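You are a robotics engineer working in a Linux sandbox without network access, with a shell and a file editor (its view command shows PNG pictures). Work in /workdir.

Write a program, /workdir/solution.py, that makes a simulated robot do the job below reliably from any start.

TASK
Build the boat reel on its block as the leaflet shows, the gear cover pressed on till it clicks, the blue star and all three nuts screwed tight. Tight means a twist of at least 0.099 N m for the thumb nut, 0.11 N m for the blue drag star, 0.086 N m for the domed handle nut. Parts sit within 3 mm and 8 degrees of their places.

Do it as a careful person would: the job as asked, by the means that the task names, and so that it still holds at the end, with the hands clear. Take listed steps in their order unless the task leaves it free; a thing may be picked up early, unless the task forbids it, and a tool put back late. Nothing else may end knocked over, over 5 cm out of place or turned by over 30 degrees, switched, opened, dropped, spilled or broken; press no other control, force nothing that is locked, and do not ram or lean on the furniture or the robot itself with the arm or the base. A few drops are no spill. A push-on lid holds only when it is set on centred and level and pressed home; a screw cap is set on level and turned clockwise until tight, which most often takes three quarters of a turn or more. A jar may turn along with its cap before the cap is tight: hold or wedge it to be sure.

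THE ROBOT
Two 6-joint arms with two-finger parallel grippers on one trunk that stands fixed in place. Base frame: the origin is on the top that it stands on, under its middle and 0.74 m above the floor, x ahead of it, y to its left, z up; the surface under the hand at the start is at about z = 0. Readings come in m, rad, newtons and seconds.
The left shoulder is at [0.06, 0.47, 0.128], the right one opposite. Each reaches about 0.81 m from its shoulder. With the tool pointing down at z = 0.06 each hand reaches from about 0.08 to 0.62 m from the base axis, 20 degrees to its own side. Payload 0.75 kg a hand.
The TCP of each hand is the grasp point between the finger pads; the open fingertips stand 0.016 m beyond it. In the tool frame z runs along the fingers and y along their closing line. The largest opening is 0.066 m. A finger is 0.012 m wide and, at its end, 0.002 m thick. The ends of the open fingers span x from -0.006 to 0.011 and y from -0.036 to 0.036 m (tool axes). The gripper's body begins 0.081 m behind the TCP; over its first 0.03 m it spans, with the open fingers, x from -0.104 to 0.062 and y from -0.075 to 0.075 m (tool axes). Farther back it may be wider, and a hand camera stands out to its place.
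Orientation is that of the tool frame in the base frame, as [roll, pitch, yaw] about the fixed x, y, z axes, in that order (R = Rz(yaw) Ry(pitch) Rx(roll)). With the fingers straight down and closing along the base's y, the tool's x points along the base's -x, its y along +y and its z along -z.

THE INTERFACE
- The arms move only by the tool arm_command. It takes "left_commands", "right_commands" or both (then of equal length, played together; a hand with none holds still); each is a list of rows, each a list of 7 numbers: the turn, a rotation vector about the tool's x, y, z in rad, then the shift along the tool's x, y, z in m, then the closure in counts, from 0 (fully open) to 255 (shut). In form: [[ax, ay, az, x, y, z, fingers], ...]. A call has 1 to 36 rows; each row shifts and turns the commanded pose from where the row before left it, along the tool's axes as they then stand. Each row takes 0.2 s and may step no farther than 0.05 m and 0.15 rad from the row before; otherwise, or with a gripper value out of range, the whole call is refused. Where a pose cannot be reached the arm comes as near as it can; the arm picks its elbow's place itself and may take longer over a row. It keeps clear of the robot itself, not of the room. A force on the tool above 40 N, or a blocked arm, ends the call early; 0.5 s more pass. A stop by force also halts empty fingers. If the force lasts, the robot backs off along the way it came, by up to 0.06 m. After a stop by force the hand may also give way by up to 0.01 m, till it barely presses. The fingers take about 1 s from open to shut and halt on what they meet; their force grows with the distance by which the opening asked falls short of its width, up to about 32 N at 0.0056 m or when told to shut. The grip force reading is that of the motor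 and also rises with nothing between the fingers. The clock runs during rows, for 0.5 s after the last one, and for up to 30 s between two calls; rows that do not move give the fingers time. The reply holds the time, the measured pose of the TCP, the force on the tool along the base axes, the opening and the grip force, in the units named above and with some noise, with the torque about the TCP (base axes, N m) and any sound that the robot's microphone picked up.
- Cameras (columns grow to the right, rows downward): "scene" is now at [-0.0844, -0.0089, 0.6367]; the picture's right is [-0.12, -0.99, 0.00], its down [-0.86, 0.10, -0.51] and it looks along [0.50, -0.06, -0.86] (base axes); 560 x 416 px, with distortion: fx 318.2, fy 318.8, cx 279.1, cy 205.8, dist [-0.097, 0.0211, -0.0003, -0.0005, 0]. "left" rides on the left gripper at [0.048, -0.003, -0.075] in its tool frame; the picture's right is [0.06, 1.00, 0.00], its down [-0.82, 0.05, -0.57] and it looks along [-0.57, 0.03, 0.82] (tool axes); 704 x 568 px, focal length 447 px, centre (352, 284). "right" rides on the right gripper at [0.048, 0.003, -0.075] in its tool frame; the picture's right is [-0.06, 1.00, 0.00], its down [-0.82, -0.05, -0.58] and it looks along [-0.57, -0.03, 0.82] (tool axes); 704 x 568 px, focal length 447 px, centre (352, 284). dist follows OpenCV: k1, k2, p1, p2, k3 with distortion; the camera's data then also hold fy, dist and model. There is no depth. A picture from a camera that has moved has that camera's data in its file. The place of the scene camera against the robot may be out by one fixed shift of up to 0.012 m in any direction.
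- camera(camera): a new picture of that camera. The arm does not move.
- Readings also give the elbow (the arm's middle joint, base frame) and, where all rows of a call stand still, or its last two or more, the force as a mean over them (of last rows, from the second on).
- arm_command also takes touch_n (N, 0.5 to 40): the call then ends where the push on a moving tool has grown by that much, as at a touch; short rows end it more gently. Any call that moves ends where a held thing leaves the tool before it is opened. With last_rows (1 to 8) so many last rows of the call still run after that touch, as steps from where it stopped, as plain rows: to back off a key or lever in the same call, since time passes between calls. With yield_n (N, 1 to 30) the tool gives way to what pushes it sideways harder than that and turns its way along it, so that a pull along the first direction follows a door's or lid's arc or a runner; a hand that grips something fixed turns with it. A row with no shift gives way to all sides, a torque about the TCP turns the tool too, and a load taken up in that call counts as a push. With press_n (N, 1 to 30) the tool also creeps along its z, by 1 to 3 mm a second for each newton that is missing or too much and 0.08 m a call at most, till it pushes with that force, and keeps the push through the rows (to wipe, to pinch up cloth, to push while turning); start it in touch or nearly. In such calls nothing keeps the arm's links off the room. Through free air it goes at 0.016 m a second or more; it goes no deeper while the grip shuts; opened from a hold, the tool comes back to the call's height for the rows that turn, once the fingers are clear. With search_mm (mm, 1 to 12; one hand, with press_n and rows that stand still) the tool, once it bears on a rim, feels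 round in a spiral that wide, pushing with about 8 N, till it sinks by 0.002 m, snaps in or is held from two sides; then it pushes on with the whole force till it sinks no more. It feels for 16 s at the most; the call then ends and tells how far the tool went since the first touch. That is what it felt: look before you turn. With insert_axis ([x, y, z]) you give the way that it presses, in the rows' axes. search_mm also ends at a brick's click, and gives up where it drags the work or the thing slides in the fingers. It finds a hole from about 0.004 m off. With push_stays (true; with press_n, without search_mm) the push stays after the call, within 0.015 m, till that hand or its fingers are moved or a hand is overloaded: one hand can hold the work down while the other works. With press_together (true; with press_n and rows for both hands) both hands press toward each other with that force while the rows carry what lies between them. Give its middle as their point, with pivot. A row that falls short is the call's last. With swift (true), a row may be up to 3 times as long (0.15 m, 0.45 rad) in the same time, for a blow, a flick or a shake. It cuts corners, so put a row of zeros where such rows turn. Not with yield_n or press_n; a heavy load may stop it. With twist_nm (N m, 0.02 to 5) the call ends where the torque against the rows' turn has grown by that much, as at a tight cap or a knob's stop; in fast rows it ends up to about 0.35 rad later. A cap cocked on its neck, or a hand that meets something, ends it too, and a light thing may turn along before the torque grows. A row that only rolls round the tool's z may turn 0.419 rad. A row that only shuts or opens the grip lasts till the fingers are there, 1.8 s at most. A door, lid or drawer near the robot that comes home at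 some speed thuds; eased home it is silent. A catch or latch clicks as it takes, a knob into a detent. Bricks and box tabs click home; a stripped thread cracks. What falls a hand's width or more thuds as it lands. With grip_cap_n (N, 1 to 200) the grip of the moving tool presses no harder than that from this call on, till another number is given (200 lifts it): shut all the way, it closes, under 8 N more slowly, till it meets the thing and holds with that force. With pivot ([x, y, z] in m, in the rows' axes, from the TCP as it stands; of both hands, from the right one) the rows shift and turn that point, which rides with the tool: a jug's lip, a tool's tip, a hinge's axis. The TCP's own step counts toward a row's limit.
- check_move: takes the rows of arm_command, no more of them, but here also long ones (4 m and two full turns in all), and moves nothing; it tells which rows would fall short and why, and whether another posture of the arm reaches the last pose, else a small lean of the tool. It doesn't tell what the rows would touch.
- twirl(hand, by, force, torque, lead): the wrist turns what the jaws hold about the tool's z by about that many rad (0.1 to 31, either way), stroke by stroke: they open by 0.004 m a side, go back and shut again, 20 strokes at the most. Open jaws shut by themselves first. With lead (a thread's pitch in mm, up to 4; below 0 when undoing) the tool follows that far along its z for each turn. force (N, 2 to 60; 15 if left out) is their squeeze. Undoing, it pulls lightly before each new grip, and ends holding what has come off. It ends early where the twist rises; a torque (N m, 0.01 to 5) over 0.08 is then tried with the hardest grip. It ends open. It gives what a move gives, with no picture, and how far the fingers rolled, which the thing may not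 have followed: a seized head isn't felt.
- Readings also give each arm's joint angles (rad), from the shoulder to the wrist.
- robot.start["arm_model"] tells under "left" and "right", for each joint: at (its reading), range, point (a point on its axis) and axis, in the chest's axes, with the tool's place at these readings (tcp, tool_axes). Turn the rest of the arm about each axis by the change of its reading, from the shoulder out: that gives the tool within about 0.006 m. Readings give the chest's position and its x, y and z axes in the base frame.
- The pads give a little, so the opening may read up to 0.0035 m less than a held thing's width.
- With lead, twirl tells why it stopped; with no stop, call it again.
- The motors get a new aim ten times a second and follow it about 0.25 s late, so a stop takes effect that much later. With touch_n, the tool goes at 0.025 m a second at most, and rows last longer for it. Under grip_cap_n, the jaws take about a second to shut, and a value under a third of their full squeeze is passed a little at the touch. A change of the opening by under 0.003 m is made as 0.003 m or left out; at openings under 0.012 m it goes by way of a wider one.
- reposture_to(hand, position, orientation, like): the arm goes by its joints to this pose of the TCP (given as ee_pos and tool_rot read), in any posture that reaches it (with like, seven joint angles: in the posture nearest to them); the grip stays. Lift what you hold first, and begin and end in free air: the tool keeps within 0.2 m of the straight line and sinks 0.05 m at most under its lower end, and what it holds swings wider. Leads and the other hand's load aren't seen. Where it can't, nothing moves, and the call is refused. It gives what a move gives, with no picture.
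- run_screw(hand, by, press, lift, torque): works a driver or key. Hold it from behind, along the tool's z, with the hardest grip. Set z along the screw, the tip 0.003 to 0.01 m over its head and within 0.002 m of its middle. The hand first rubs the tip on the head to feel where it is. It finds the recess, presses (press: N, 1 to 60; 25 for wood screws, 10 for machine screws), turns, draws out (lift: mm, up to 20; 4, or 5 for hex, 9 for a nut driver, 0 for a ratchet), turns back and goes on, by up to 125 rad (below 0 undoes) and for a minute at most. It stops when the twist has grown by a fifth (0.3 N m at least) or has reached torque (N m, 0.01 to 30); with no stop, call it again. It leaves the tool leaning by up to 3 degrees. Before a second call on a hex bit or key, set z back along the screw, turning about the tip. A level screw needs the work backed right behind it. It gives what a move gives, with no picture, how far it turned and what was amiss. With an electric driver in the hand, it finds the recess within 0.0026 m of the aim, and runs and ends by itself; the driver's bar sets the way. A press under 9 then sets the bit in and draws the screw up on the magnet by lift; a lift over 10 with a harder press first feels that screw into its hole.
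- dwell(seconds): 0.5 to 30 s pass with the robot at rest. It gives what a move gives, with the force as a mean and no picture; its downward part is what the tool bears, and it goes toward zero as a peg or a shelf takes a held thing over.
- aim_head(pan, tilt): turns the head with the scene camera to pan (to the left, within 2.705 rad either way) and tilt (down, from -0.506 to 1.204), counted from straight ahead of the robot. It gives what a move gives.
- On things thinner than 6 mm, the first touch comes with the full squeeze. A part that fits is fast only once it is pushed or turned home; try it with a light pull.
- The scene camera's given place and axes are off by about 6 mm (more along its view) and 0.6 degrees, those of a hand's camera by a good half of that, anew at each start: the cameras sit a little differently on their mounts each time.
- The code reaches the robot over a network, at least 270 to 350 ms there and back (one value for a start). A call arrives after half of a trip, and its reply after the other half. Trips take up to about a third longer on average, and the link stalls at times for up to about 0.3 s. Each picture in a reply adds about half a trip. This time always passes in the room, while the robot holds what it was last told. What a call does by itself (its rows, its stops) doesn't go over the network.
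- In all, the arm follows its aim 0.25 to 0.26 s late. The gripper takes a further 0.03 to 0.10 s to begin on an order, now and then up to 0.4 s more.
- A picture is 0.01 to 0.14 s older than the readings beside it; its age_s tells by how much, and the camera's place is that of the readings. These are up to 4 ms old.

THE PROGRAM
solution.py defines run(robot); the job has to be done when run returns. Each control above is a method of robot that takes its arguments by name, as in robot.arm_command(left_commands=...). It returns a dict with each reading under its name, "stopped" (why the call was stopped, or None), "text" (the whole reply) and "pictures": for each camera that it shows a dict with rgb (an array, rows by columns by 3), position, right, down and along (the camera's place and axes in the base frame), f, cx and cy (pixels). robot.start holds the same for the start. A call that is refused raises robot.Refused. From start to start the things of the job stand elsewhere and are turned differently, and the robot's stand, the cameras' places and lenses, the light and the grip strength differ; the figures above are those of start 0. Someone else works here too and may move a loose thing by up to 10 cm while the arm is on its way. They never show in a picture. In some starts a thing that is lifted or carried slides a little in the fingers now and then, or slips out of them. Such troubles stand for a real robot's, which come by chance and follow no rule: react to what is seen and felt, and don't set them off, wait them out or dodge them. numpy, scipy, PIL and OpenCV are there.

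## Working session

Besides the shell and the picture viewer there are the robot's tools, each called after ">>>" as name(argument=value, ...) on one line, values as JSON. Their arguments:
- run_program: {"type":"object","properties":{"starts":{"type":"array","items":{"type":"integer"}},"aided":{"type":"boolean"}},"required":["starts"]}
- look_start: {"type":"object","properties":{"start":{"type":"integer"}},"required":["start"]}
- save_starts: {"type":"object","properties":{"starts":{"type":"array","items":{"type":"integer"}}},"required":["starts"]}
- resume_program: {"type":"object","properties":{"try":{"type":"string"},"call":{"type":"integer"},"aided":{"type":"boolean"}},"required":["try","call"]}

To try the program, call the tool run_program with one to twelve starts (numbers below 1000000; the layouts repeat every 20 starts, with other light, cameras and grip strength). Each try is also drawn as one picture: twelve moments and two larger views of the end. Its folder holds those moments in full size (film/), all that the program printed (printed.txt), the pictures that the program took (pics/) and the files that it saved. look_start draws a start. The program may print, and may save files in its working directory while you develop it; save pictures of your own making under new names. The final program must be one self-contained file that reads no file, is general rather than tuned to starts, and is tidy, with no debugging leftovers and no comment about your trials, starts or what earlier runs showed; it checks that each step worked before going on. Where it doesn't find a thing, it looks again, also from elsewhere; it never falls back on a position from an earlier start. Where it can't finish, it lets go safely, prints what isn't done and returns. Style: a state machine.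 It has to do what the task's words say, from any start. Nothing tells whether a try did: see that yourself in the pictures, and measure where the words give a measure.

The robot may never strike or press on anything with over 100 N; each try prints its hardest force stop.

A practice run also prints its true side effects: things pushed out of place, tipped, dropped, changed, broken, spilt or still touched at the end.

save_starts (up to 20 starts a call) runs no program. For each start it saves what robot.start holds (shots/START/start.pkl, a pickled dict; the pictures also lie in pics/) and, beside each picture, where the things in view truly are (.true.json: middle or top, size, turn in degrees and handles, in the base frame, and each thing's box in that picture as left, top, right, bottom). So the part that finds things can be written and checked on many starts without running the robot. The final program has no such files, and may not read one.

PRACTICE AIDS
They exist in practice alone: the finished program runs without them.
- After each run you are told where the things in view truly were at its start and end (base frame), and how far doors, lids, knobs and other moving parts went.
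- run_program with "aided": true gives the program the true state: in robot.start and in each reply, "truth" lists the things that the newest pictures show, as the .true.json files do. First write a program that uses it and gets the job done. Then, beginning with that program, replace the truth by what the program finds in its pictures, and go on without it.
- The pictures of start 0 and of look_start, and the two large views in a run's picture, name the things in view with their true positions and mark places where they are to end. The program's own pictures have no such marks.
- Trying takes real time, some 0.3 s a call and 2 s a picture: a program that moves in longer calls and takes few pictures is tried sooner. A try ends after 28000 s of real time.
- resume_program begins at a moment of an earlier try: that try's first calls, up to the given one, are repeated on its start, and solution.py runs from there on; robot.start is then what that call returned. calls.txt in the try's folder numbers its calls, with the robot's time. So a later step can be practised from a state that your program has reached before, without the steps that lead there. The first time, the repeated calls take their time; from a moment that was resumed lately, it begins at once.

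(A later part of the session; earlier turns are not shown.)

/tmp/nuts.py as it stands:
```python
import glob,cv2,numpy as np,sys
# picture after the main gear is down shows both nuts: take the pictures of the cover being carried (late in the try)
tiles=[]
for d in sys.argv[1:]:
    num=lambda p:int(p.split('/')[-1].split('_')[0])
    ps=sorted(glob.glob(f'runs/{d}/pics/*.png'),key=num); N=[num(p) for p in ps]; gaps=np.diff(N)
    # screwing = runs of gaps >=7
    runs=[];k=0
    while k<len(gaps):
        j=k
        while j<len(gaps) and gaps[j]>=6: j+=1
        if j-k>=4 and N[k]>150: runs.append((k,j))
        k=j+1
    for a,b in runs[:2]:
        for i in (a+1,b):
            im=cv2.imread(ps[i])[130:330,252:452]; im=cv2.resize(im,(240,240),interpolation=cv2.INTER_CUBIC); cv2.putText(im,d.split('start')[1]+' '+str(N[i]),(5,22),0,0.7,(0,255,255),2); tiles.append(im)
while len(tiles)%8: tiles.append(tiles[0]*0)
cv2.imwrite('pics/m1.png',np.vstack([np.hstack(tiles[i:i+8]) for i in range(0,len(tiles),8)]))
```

>>> run_program(starts=[132,133,134,135,136,137,138,139,140,141,142,143])

```text
start 132: the program ran to its end; ended at 2197 s after 955 calls; force stops 0; side effects: none; picture: runs/046_start132/film.png
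truly, at the start (base frame, m): spool with yellow line middle [0.124, 0.303, 0.02], turned 165.0 degrees; side plate middle [0.24, 0.178, 0.053], turned -90.0 degrees; steel pinion middle [0.266, 0.012, 0.021], turned 18.0 degrees; brass main gear middle [0.33, 0.17, 0.019], turned -90.0 degrees; black drag disc middle [0.325, 0.085, 0.023], turned -90.0 degrees; steel drag disc middle [0.325, 0.0, 0.023], turned -90.0 degrees; brass spacer sleeve middle [0.366, -0.224, 0.022], turned -129.0 degrees; crank handle middle [0.32, -0.15, 0.034], turned -90.0 degrees; thumb nut middle [0.246, 0.286, 0.007], turned 0.0 degrees; thumb nut middle [0.335, 0.218, 0.022], turned -2.0 degrees; black gear cover middle [0.257, -0.287, 0.021], turned 90.0 degrees; blue drag star middle [0.14, -0.196, 0.026], turned -90.0 degrees; domed handle nut middle [0.162, -0.292, 0.007], turned -4.0 degrees; boat reel leaflet middle [0.521, -0.061, 0.133], turned -87.0 degrees; boat reel board middle [0.24, 0.0, 0.013], turned -90.0 degrees; boat reel frame middle [0.18, -0.008, 0.061], turned -90.0 degrees
truly, at the end (base frame, m): spool with yellow line middle [0.18, 0.0, 0.063], turned -87.0 degrees; side plate middle [0.18, -0.011, 0.117], turned -90.0 degrees; steel pinion middle [0.18, 0.0, 0.099], turned -40.0 degrees; brass main gear middle [0.18, -0.025, 0.097], turned -75.0 degrees; black drag disc middle [0.18, -0.025, 0.103], turned -165.0 degrees; crank handle middle [0.179, -0.024, 0.151], turned 88.0 degrees; thumb nut middle [0.158, 0.023, 0.1], turned 11.0 degrees; thumb nut middle [0.202, 0.023, 0.1], turned -157.0 degrees; black gear cover middle [0.18, -0.018, 0.104], turned -90.0 degrees; blue drag star middle [0.18, -0.026, 0.131], turned -87.0 degrees; domed handle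 nut middle [0.18, -0.024, 0.148], turned -111.0 degrees
FIT: the side plate does not go on to its pin
PICK: the move with the crank was cut short
The reel is built.

start 133: the program ran to its end; ended at 2034 s after 911 calls; force stops 0; side effects: none; picture: runs/046_start133/film.png
truly, at the start (base frame, m): spool with yellow line middle [0.119, 0.318, 0.02], turned -23.0 degrees; side plate middle [0.24, 0.178, 0.053], turned -90.0 degrees; steel pinion middle [0.279, 0.072, 0.021], turned 127.0 degrees; brass main gear middle [0.33, 0.17, 0.019], turned -90.0 degrees; black drag disc middle [0.325, 0.085, 0.023], turned -90.0 degrees; steel drag disc middle [0.325, 0.0, 0.023], turned -90.0 degrees; brass spacer sleeve middle [0.397, -0.097, 0.008], turned 11.0 degrees; crank handle middle [0.32, -0.15, 0.034], turned -90.0 degrees; thumb nut middle [0.137, 0.157, 0.022], turned 97.0 degrees; thumb nut middle [0.377, 0.12, 0.022], turned -165.0 degrees; black gear cover middle [0.217, -0.332, 0.011], turned 65.0 degrees; blue drag star middle [0.14, -0.196, 0.026], turned -90.0 degrees; domed handle nut middle [0.153, -0.342, 0.007], turned 0.0 degrees; boat reel leaflet middle [0.529, -0.017, 0.133], turned -91.0 degrees; boat reel board middle [0.24, 0.0, 0.013], turned -90.0 degrees; boat reel frame middle [0.18, -0.008, 0.061], turned -90.0 degrees
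truly, at the end (base frame, m): spool with yellow line middle [0.18, 0.001, 0.063], turned 82.0 degrees; side plate middle [0.181, -0.012, 0.117], turned -90.0 degrees; steel pinion middle [0.18, 0.001, 0.099], turned 112.0 degrees; brass main gear middle [0.181, -0.025, 0.097], turned 120.0 degrees; black drag disc middle [0.181, -0.025, 0.103], turned 180.0 degrees; crank handle middle [0.18, -0.025, 0.151], turned 88.0 degrees; thumb nut middle [0.158, 0.024, 0.1], turned 100.0 degrees; thumb nut middle [0.202, 0.023, 0.1], turned -8.0 degrees; black gear cover middle [0.181, -0.019, 0.104], turned -90.0 degrees; blue drag star middle [0.181, -0.027, 0.131], turned -102.0 degrees; domed handle nut middle [0.181, -0.025, 0.148], turned -50.0 degrees
The reel is built.

start 134: the program ran to its end; ended at 2146 s after 907 calls; force stops 0; side effects: none; picture: runs/046_start134/film.png
truly, at the start (base frame, m): spool with yellow line middle [0.259, 0.352, 0.026], turned 162.0 degrees; side plate middle [0.24, 0.228, 0.053], turned -90.0 degrees; steel pinion middle [0.308, 0.093, 0.021], turned -72.0 degrees; brass main gear middle [0.33, 0.22, 0.019], turned -90.0 degrees; black drag disc middle [0.325, 0.135, 0.023], turned -90.0 degrees; steel drag disc middle [0.325, 0.05, 0.023], turned -90.0 degrees; brass spacer sleeve middle [0.162, 0.138, 0.022], turned -105.0 degrees; crank handle middle [0.32, -0.1, 0.034], turned -90.0 degrees; thumb nut middle [0.061, 0.295, 0.008], turned -4.0 degrees; thumb nut middle [0.383, 0.299, 0.022], turned -67.0 degrees; black gear cover middle [0.149, -0.27, 0.011], turned 58.0 degrees; blue drag star middle [0.14, -0.146, 0.026], turned -90.0 degrees; domed handle nut middle [0.303, -0.219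, 0.021], turned 135.0 degrees; boat reel frame middle [0.18, 0.042, 0.061], turned -90.0 degrees; boat reel board middle [0.24, 0.05, 0.013], turned -90.0 degrees; boat reel leaflet middle [0.529, 0.046, 0.133], turned -91.0 degrees
truly, at the end (base frame, m): spool with yellow line middle [0.18, 0.051, 0.063], turned 164.0 degrees; side plate middle [0.18, 0.039, 0.117], turned -90.0 degrees; steel drag disc middle [0.18, 0.026, 0.107], turned 165.0 degrees; brass spacer sleeve middle [0.179, 0.026, 0.117], turned -126.0 degrees; crank handle middle [0.179, 0.026, 0.151], turned -91.0 degrees; thumb nut middle [0.158, 0.074, 0.1], turned 13.0 degrees; black gear cover middle [0.18, 0.033, 0.104], turned -91.0 degrees; blue drag star middle [0.179, 0.025, 0.131], turned -120.0 degrees; domed handle nut middle [0.18, 0.026, 0.148], turned 153.0 degrees
The reel is built.

start 135: the program ran to its end; ended at 2006 s after 891 calls; force stops 0; side effects: none; picture: runs/046_start135/film.png
truly, at the start (base frame, m): spool with yellow line middle [0.162, 0.246, 0.034], turned 59.0 degrees; side plate middle [0.24, 0.178, 0.053], turned -90.0 degrees; steel pinion middle [0.329, -0.075, 0.021], turned -158.0 degrees; brass main gear middle [0.33, 0.17, 0.019], turned -90.0 degrees; black drag disc middle [0.325, 0.085, 0.023], turned -90.0 degrees; steel drag disc middle [0.325, 0.0, 0.023], turned -90.0 degrees; brass spacer sleeve middle [0.253, -0.227, 0.022], turned 160.0 degrees; crank handle middle [0.32, -0.15, 0.034], turned -90.0 degrees; thumb nut middle [0.075, 0.198, 0.008], turned 16.0 degrees; thumb nut middle [0.098, 0.29, 0.008], turned 88.0 degrees; black gear cover middle [0.158, -0.319, 0.011], turned 133.0 degrees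; blue drag star middle [0.14, -0.196, 0.026], turned -90.0 degrees; domed handle nut middle [0.362, -0.162, 0.021], turned -11.0 degrees; boat reel board middle [0.24, 0.0, 0.013], turned -90.0 degrees; boat reel frame middle [0.18, -0.008, 0.061], turned -90.0 degrees; boat reel leaflet middle [0.523, -0.067, 0.133], turned -88.0 degrees
truly, at the end (base frame, m): spool with yellow line middle [0.18, 0.0, 0.063], turned -105.0 degrees; side plate middle [0.18, -0.012, 0.117], turned -90.0 degrees; steel pinion middle [0.18, 0.0, 0.099], turned -124.0 degrees; brass main gear middle [0.179, -0.025, 0.097], turned 136.0 degrees; black drag disc middle [0.18, -0.025, 0.103], turned -149.0 degrees; crank handle middle [0.18, -0.025, 0.151], turned -91.0 degrees; thumb nut middle [0.202, 0.023, 0.1], turned 25.0 degrees; thumb nut middle [0.158, 0.023, 0.1], turned 138.0 degrees; black gear cover middle [0.18, -0.019, 0.104], turned -90.0 degrees; blue drag star middle [0.178, -0.025, 0.131], turned -173.0 degrees; domed handle nut middle [0.18, -0.025, 0.148], turned 130.0 degrees
The reel is built.

start 136: the program ran to its end; ended at 2137 s after 940 calls; force stops 0; side effects: none; picture: runs/046_start136/film.png
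truly, at the start (base frame, m): spool with yellow line middle [0.055, 0.227, 0.02], turned 65.0 degrees; side plate middle [0.24, 0.178, 0.053], turned -90.0 degrees; steel pinion middle [0.279, 0.097, 0.021], turned -105.0 degrees; brass main gear middle [0.33, 0.17, 0.019], turned -90.0 degrees; black drag disc middle [0.325, 0.085, 0.023], turned -90.0 degrees; steel drag disc middle [0.325, 0.0, 0.023], turned -90.0 degrees; brass spacer sleeve middle [0.383, -0.188, 0.022], turned -153.0 degrees; crank handle middle [0.32, -0.15, 0.034], turned -90.0 degrees; thumb nut middle [0.319, 0.242, 0.022], turned 117.0 degrees; thumb nut middle [0.299, 0.21, 0.022], turned 80.0 degrees; black gear cover middle [0.293, -0.289, 0.02], turned -170.0 degrees; blue drag star middle [0.14, -0.196, 0.026], turned -90.0 degrees; domed handle nut middle [0.266, -0.122, 0.021], turned -85.0 degrees; boat reel leaflet middle [0.528, 0.034, 0.133], turned -90.0 degrees; boat reel board middle [0.24, 0.0, 0.013], turned -90.0 degrees; boat reel frame middle [0.18, -0.008, 0.061], turned -90.0 degrees
truly, at the end (base frame, m): spool with yellow line middle [0.181, 0.0, 0.063], turned -160.0 degrees; side plate middle [0.18, -0.012, 0.117], turned -90.0 degrees; steel pinion middle [0.18, 0.001, 0.099], turned 64.0 degrees; brass main gear middle [0.18, -0.026, 0.097], turned -64.0 degrees; black drag disc middle [0.179, -0.025, 0.103], turned 106.0 degrees; crank handle middle [0.179, -0.025, 0.151], turned 89.0 degrees; thumb nut middle [0.158, 0.023, 0.1], turned -122.0 degrees; thumb nut middle [0.202, 0.023, 0.1], turned 69.0 degrees; black gear cover middle [0.18, -0.019, 0.104], turned -90.0 degrees; blue drag star middle [0.18, -0.027, 0.131], turned -87.0 degrees; domed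 handle nut middle [0.18, -0.025, 0.148], turned 159.0 degrees
The reel is built.

start 137: the program ran to its end; ended at 1943 s after 867 calls; force stops 0; side effects: none; picture: runs/046_start137/film.png
truly, at the start (base frame, m): spool with yellow line middle [0.219, 0.265, 0.02], turned 118.0 degrees; side plate middle [0.29, 0.128, 0.053], turned -90.0 degrees; steel pinion middle [0.302, -0.044, 0.021], turned -164.0 degrees; brass main gear middle [0.38, 0.12, 0.019], turned -90.0 degrees; black drag disc middle [0.375, 0.035, 0.023], turned -90.0 degrees; steel drag disc middle [0.375, -0.05, 0.023], turned -90.0 degrees; brass spacer sleeve middle [0.422, -0.279, 0.022], turned 142.0 degrees; crank handle middle [0.37, -0.2, 0.034], turned -90.0 degrees; thumb nut middle [0.152, 0.009, 0.022], turned -33.0 degrees; thumb nut middle [0.158, 0.181, 0.022], turned -112.0 degrees; black gear cover middle [0.321, -0.365, 0.011], turned 92.0 degrees; blue drag star middle [0.19, -0.246, 0.026], turned -90.0 degrees; domed handle nut middle [0.331, -0.269, 0.021], turned 146.0 degrees; boat reel frame middle [0.23, -0.058, 0.061], turned -90.0 degrees; boat reel board middle [0.29, -0.05, 0.013], turned -90.0 degrees; boat reel leaflet middle [0.574, -0.028, 0.133], turned -91.0 degrees
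truly, at the end (base frame, m): spool with yellow line middle [0.23, -0.05, 0.063], turned -122.0 degrees; side plate middle [0.23, -0.062, 0.117], turned -91.0 degrees; steel pinion middle [0.23, -0.05, 0.099], turned -113.0 degrees; brass main gear middle [0.23, -0.075, 0.097], turned -31.0 degrees; steel drag disc middle [0.23, -0.075, 0.107], turned -60.0 degrees; crank handle middle [0.23, -0.075, 0.151], turned -91.0 degrees; thumb nut middle [0.208, -0.027, 0.1], turned -61.0 degrees; thumb nut middle [0.252, -0.027, 0.1], turned 27.0 degrees; black gear cover middle [0.23, -0.069, 0.104], turned -90.0 degrees; blue drag star middle [0.228, -0.075, 0.131], turned 166.0 degrees; domed handle nut middle [0.23, -0.075, 0.148], turned -140.0 degrees
The reel is built.

start 138: the program ran to its end; ended at 2148 s after 927 calls; force stops 0; side effects: none; picture: runs/046_start138/film.png
truly, at the start (base frame, m): spool with yellow line middle [0.162, 0.272, 0.034], turned -154.0 degrees; side plate middle [0.24, 0.178, 0.053], turned -90.0 degrees; steel pinion middle [0.343, -0.069, 0.021], turned -68.0 degrees; brass main gear middle [0.33, 0.17, 0.019], turned -90.0 degrees; black drag disc middle [0.325, 0.085, 0.023], turned -90.0 degrees; steel drag disc middle [0.325, 0.0, 0.023], turned -90.0 degrees; brass spacer sleeve middle [0.321, -0.222, 0.022], turned -115.0 degrees; crank handle middle [0.32, -0.15, 0.034], turned -90.0 degrees; thumb nut middle [0.103, 0.077, 0.022], turned 120.0 degrees; thumb nut middle [0.138, 0.214, 0.022], turned 91.0 degrees; black gear cover middle [0.051, -0.175, 0.011], turned -35.0 degrees; blue drag star middle [0.14, -0.196, 0.026], turned -90.0 degrees; domed handle nut middle [0.4, -0.033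, 0.007], turned -156.0 degrees; boat reel leaflet middle [0.52, 0.0, 0.133], turned -90.0 degrees; boat reel board middle [0.24, 0.0, 0.013], turned -90.0 degrees; boat reel frame middle [0.18, -0.008, 0.061], turned -90.0 degrees
truly, at the end (base frame, m): spool with yellow line middle [0.181, 0.0, 0.063], turned 72.0 degrees; side plate middle [0.181, -0.012, 0.117], turned -90.0 degrees; steel drag disc middle [0.181, -0.025, 0.107], turned 1.0 degrees; crank handle middle [0.181, -0.025, 0.151], turned 89.0 degrees; thumb nut middle [0.159, 0.023, 0.1], turned 148.0 degrees; thumb nut middle [0.203, 0.023, 0.1], turned -2.0 degrees; black gear cover middle [0.182, -0.019, 0.104], turned -92.0 degrees; blue drag star middle [0.18, -0.025, 0.131], turned -177.0 degrees; domed handle nut middle [0.181, -0.025, 0.148], turned -45.0 degrees
PICK: the pinion is not where it was
PRESS: the gear cover is not to be made out
The reel is built.

start 139: the program ran to its end; ended at 2165 s after 964 calls; force stops 0; side effects: none; picture: runs/046_start139/film.png
truly, at the start (base frame, m): spool with yellow line middle [0.459, 0.234, 0.034], turned -145.0 degrees; side plate middle [0.34, 0.178, 0.053], turned -90.0 degrees; steel pinion middle [0.42, -0.06, 0.021], turned 94.0 degrees; brass main gear middle [0.43, 0.17, 0.019], turned -90.0 degrees; black drag disc middle [0.425, 0.085, 0.023], turned -90.0 degrees; steel drag disc middle [0.425, 0.0, 0.023], turned -90.0 degrees; brass spacer sleeve middle [0.194, -0.065, 0.022], turned 0.0 degrees; crank handle middle [0.42, -0.15, 0.034], turned -90.0 degrees; thumb nut middle [0.314, 0.304, 0.008], turned 125.0 degrees; thumb nut middle [0.18, 0.164, 0.007], turned -90.0 degrees;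 black gear cover middle [0.388, -0.302, 0.018], turned 98.0 degrees; blue drag star middle [0.24, -0.196, 0.026], turned -90.0 degrees; domed handle nut middle [0.284, -0.14, 0.021], turned -158.0 degrees; boat reel frame middle [0.28, -0.008, 0.061], turned -90.0 degrees; boat reel board middle [0.34, 0.0, 0.013], turned -90.0 degrees; boat reel leaflet middle [0.61, -0.005, 0.133], turned -90.0 degrees
truly, at the end (base frame, m): spool with yellow line middle [0.28, 0.0, 0.063], turned -44.0 degrees; side plate middle [0.281, -0.012, 0.117], turned -90.0 degrees; steel pinion middle [0.28, 0.0, 0.099], turned 153.0 degrees; brass main gear middle [0.281, -0.025, 0.097], turned -16.0 degrees; black drag disc middle [0.281, -0.025, 0.103], turned -44.0 degrees; steel drag disc middle [0.281, -0.025, 0.107], turned -135.0 degrees; brass spacer sleeve middle [0.28, -0.025, 0.117], turned -9.0 degrees; crank handle middle [0.28, -0.025, 0.151], turned 89.0 degrees; thumb nut middle [0.302, 0.023, 0.1], turned -105.0 degrees; thumb nut middle [0.258, 0.023, 0.1], turned -31.0 degrees; black gear cover middle [0.281, -0.018, 0.104], turned -90.0 degrees; blue drag star middle [0.28, -0.023, 0.131], turned 111.0 degrees; domed handle nut middle [0.281, -0.025, 0.148], turned 99.0 degrees
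PICK: the thumb nut is not where it was
The reel is built.

start 140: the program ran to its end; ended at 1895 s after 869 calls; force stops 0; side effects: none; picture: runs/046_start140/film.png
truly, at the start (base frame, m): spool with yellow line middle [0.159, 0.206, 0.034], turned 8.0 degrees; side plate middle [0.29, 0.128, 0.053], turned -90.0 degrees; steel pinion middle [0.379, -0.131, 0.021], turned 68.0 degrees; brass main gear middle [0.38, 0.12, 0.019], turned -90.0 degrees; black drag disc middle [0.375, 0.035, 0.023], turned -90.0 degrees; steel drag disc middle [0.375, -0.05, 0.023], turned -90.0 degrees; brass spacer sleeve middle [0.324, -0.324, 0.022], turned -74.0 degrees; crank handle middle [0.37, -0.2, 0.034], turned -90.0 degrees; thumb nut middle [0.305, 0.257, 0.008], turned -80.0 degrees; thumb nut middle [0.265, 0.275, 0.008], turned -56.0 degrees; black gear cover middle [0.267, -0.337, 0.021], turned -90.0 degrees; blue drag star middle [0.19, -0.246, 0.026], turned -90.0 degrees; domed handle nut middle [0.1, -0.223, 0.007], turned -4.0 degrees; boat reel frame middle [0.23, -0.058, 0.061], turned -90.0 degrees; boat reel board middle [0.29, -0.05, 0.013], turned -90.0 degrees; boat reel leaflet middle [0.56, -0.033, 0.133], turned -88.0 degrees
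truly, at the end (base frame, m): spool with yellow line middle [0.231, -0.049, 0.063], turned 143.0 degrees; side plate middle [0.231, -0.062, 0.117], turned -90.0 degrees; steel pinion middle [0.23, -0.05, 0.099], turned -126.0 degrees; brass main gear middle [0.231, -0.075, 0.097], turned 151.0 degrees; brass spacer sleeve middle [0.231, -0.075, 0.117], turned 86.0 degrees; crank handle middle [0.231, -0.075, 0.151], turned 90.0 degrees; thumb nut middle [0.209, -0.027, 0.1], turned 70.0 degrees; thumb nut middle [0.253, -0.026, 0.1], turned 59.0 degrees; black gear cover middle [0.231, -0.068, 0.104], turned -89.0 degrees; blue drag star middle [0.232, -0.074, 0.131], turned 37.0 degrees; domed handle nut middle [0.231, -0.075, 0.148], turned 151.0 degrees
The reel is built.

start 141: the program ran to its end; ended at 2159 s after 960 calls; force stops 0; side effects: none; picture: runs/046_start141/film.png
truly, at the start (base frame, m): spool with yellow line middle [0.269, 0.352, 0.026], turned 131.0 degrees; side plate middle [0.29, 0.228, 0.053], turned -90.0 degrees; steel pinion middle [0.339, 0.032, 0.021], turned 171.0 degrees; brass main gear middle [0.38, 0.22, 0.019], turned -90.0 degrees; black drag disc middle [0.375, 0.135, 0.023], turned -90.0 degrees; steel drag disc middle [0.375, 0.05, 0.023], turned -90.0 degrees; brass spacer sleeve middle [0.238, -0.244, 0.008], turned 63.0 degrees; crank handle middle [0.37, -0.1, 0.034], turned -90.0 degrees; thumb nut middle [0.336, 0.335, 0.007], turned 180.0 degrees; thumb nut middle [0.435, 0.295, 0.022], turned -167.0 degrees; black gear cover middle [0.375, -0.216, 0.025], turned 93.0 degrees; blue drag star middle [0.19, -0.146, 0.026], turned -90.0 degrees; domed handle nut middle [0.3,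 -0.248, 0.007], turned 158.0 degrees; boat reel frame middle [0.23, 0.042, 0.061], turned -90.0 degrees; boat reel board middle [0.29, 0.05, 0.013], turned -90.0 degrees; boat reel leaflet middle [0.565, 0.049, 0.133], turned -88.0 degrees
truly, at the end (base frame, m): spool with yellow line middle [0.231, 0.05, 0.063], turned 134.0 degrees; side plate middle [0.23, 0.039, 0.117], turned -90.0 degrees; steel drag disc middle [0.23, 0.027, 0.107], turned -80.0 degrees; brass spacer sleeve middle [0.23, 0.026, 0.117], turned -127.0 degrees; crank handle middle [0.23, 0.026, 0.151], turned -90.0 degrees; thumb nut middle [0.208, 0.073, 0.1], turned 145.0 degrees; black gear cover middle [0.23, 0.033, 0.104], turned -88.0 degrees; blue drag star middle [0.231, 0.027, 0.131], turned 77.0 degrees; domed handle nut middle [0.23, 0.026, 0.148], turned 88.0 degrees
PRESS: the gear cover has not clicked
The reel is built.

start 142: the program ran to its end; ended at 1789 s after 802 calls; force stops 0; side effects: none; picture: runs/046_start142/film.png
truly, at the start (base frame, m): spool with yellow line middle [0.113, 0.278, 0.026], turned -108.0 degrees; side plate middle [0.29, 0.178, 0.053], turned -90.0 degrees; steel pinion middle [0.356, -0.069, 0.021], turned -148.0 degrees; brass main gear middle [0.38, 0.17, 0.019], turned -90.0 degrees; black drag disc middle [0.375, 0.085, 0.023], turned -90.0 degrees; steel drag disc middle [0.375, 0.0, 0.023], turned -90.0 degrees; brass spacer sleeve middle [0.303, -0.262, 0.022], turned -141.0 degrees; crank handle middle [0.37, -0.15, 0.034], turned -90.0 degrees; thumb nut middle [0.234, 0.274, 0.022], turned -179.0 degrees; thumb nut middle [0.423, 0.152, 0.022], turned -40.0 degrees; black gear cover middle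 [0.213, -0.305, 0.011], turned 161.0 degrees; blue drag star middle [0.19, -0.196, 0.026], turned -90.0 degrees; domed handle nut middle [0.122, -0.196, 0.007], turned 45.0 degrees; boat reel board middle [0.29, 0.0, 0.013], turned -90.0 degrees; boat reel frame middle [0.23, -0.008, 0.061], turned -90.0 degrees; boat reel leaflet middle [0.572, 0.016, 0.133], turned -89.0 degrees
truly, at the end (base frame, m): spool with yellow line middle [0.23, 0.0, 0.063], turned -10.0 degrees; side plate middle [0.23, -0.012, 0.117], turned -90.0 degrees; steel pinion middle [0.231, 0.0, 0.099], turned 168.0 degrees; brass main gear middle [0.23, -0.025, 0.097], turned 150.0 degrees; black drag disc middle [0.23, -0.025, 0.103], turned 134.0 degrees; brass spacer sleeve middle [0.23, -0.025, 0.117], turned 158.0 degrees; crank handle middle [0.23, -0.025, 0.151], turned -91.0 degrees; thumb nut middle [0.209, 0.023, 0.1], turned 59.0 degrees; black gear cover middle [0.23, -0.019, 0.104], turned -90.0 degrees; blue drag star middle [0.231, -0.024, 0.131], turned 36.0 degrees; domed handle nut middle [0.23, -0.025, 0.148], turned 9.0 degrees
The reel is built.

start 143: the program ran to its end; ended at 2363 s after 1009 calls; force stops 0; side effects: none; picture: runs/046_start143/film.png
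truly, at the start (base frame, m): spool with yellow line middle [0.141, 0.334, 0.02], turned 88.0 degrees; side plate middle [0.24, 0.178, 0.053], turned -90.0 degrees; steel pinion middle [0.3, 0.049, 0.021], turned 58.0 degrees; brass main gear middle [0.33, 0.17, 0.019], turned -90.0 degrees; black drag disc middle [0.325, 0.085, 0.023], turned -90.0 degrees; steel drag disc middle [0.325, 0.0, 0.023], turned -90.0 degrees; brass spacer sleeve middle [0.169, 0.085, 0.022], turned 119.0 degrees; crank handle middle [0.32, -0.15, 0.034], turned -90.0 degrees; thumb nut middle [0.072, -0.122, 0.008], turned -120.0 degrees; thumb nut middle [0.12, 0.303, 0.008], turned -149.0 degrees; black gear cover middle [0.263, -0.303, 0.018], turned 103.0 degrees; blue drag star middle [0.14, -0.196, 0.026], turned -90.0 degrees; domed handle nut middle [0.093, -0.078, 0.021], turned -177.0 degrees; boat reel leaflet middle [0.518, -0.056, 0.133], turned -93.0 degrees
truly, at the end (base frame, m): spool with yellow line middle [0.18, 0.0, 0.063], turned -165.0 degrees; side plate middle [0.179, -0.012, 0.117], turned -90.0 degrees; steel drag disc middle [0.18, -0.025, 0.107], turned -75.0 degrees; brass spacer sleeve middle [0.18, -0.025, 0.117], turned 127.0 degrees; crank handle middle [0.179, -0.025, 0.151], turned 90.0 degrees; thumb nut middle [0.202, 0.023, 0.1], turned 55.0 degrees; thumb nut middle [0.158, 0.023, 0.1], turned -141.0 degrees; black gear cover middle [0.179, -0.018, 0.104], turned -90.0 degrees; blue drag star middle [0.178, -0.026, 0.131], turned -132.0 degrees; domed handle nut middle [0.179, -0.025, 0.148], turned -40.0 degrees
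FIT: the thumb nut does not go on to its pin
The reel is built.
```

```bash
cd /workdir; cat tools/ends.py; python tools/ends.py 046; python /tmp/nuts.py 046_start134 046_start141 046_start142 046_start143; for s in 138 141; do grep -n -i -E "heard|click|snap" runs/046_start$s/calls.txt | head; done; head -c 600 runs/046_start141/calls.txt
```

```text
"""Montage of the last hand pictures of each try of a batch."""
import sys,glob,cv2,numpy as np
run=sys.argv[1]; back=int(sys.argv[2]) if len(sys.argv)>2 else 1
tiles=[]
for d in sorted(glob.glob(f'runs/{run}_start*'),key=lambda d:int(d.split('start')[1])):
    ps=sorted(glob.glob(d+'/pics/*.png'),key=lambda p:int(p.split('/')[-1].split('_')[0]))
    im=cv2.imread(ps[-back]); im=cv2.resize(im[60:560,100:600],(400,400),interpolation=cv2.INTER_AREA)
    cv2.putText(im,d.split('start')[1],(5,25),0,0.9,(0,255,255),2); tiles.append(im)
while len(tiles)%4: tiles.append(tiles[0]*0)
cv2.imwrite('pics/m.png',np.vstack([np.hstack(tiles[i:i+4]) for i in range(0,len(tiles),4)]))
1 1.0 s reposture_to
2 4.0 s arm_command
3 5.1 s reposture_to
4 9.1 s arm_command
5 10.5 s aim_head
6 10.8 s camera
7 12.3 s camera
8 18.3 s arm_command
9 18.6 s camera
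10 22.5 s arm_command
11 22.8 s camera
12 25.5 s arm_command
13 27.9 s arm_command
14 30.4 s arm_command
15 32.8 s arm_command
16 37.6 s arm_command
17 37.9 s camera
18 43.6 s arm_command
19 43.9 s camera
20 49.4 s arm_command
21 49.7 s camera
22 53.0 s arm_command
23 53.4 s camera
24 54.2 s camera
25 60.5 s arm_command
26 66.9 s arm_command
27 67.2 s camera
28 71.2 s arm_command
29 71.5 s camera
30 74.3 s arm_command
31 76.7 s
```

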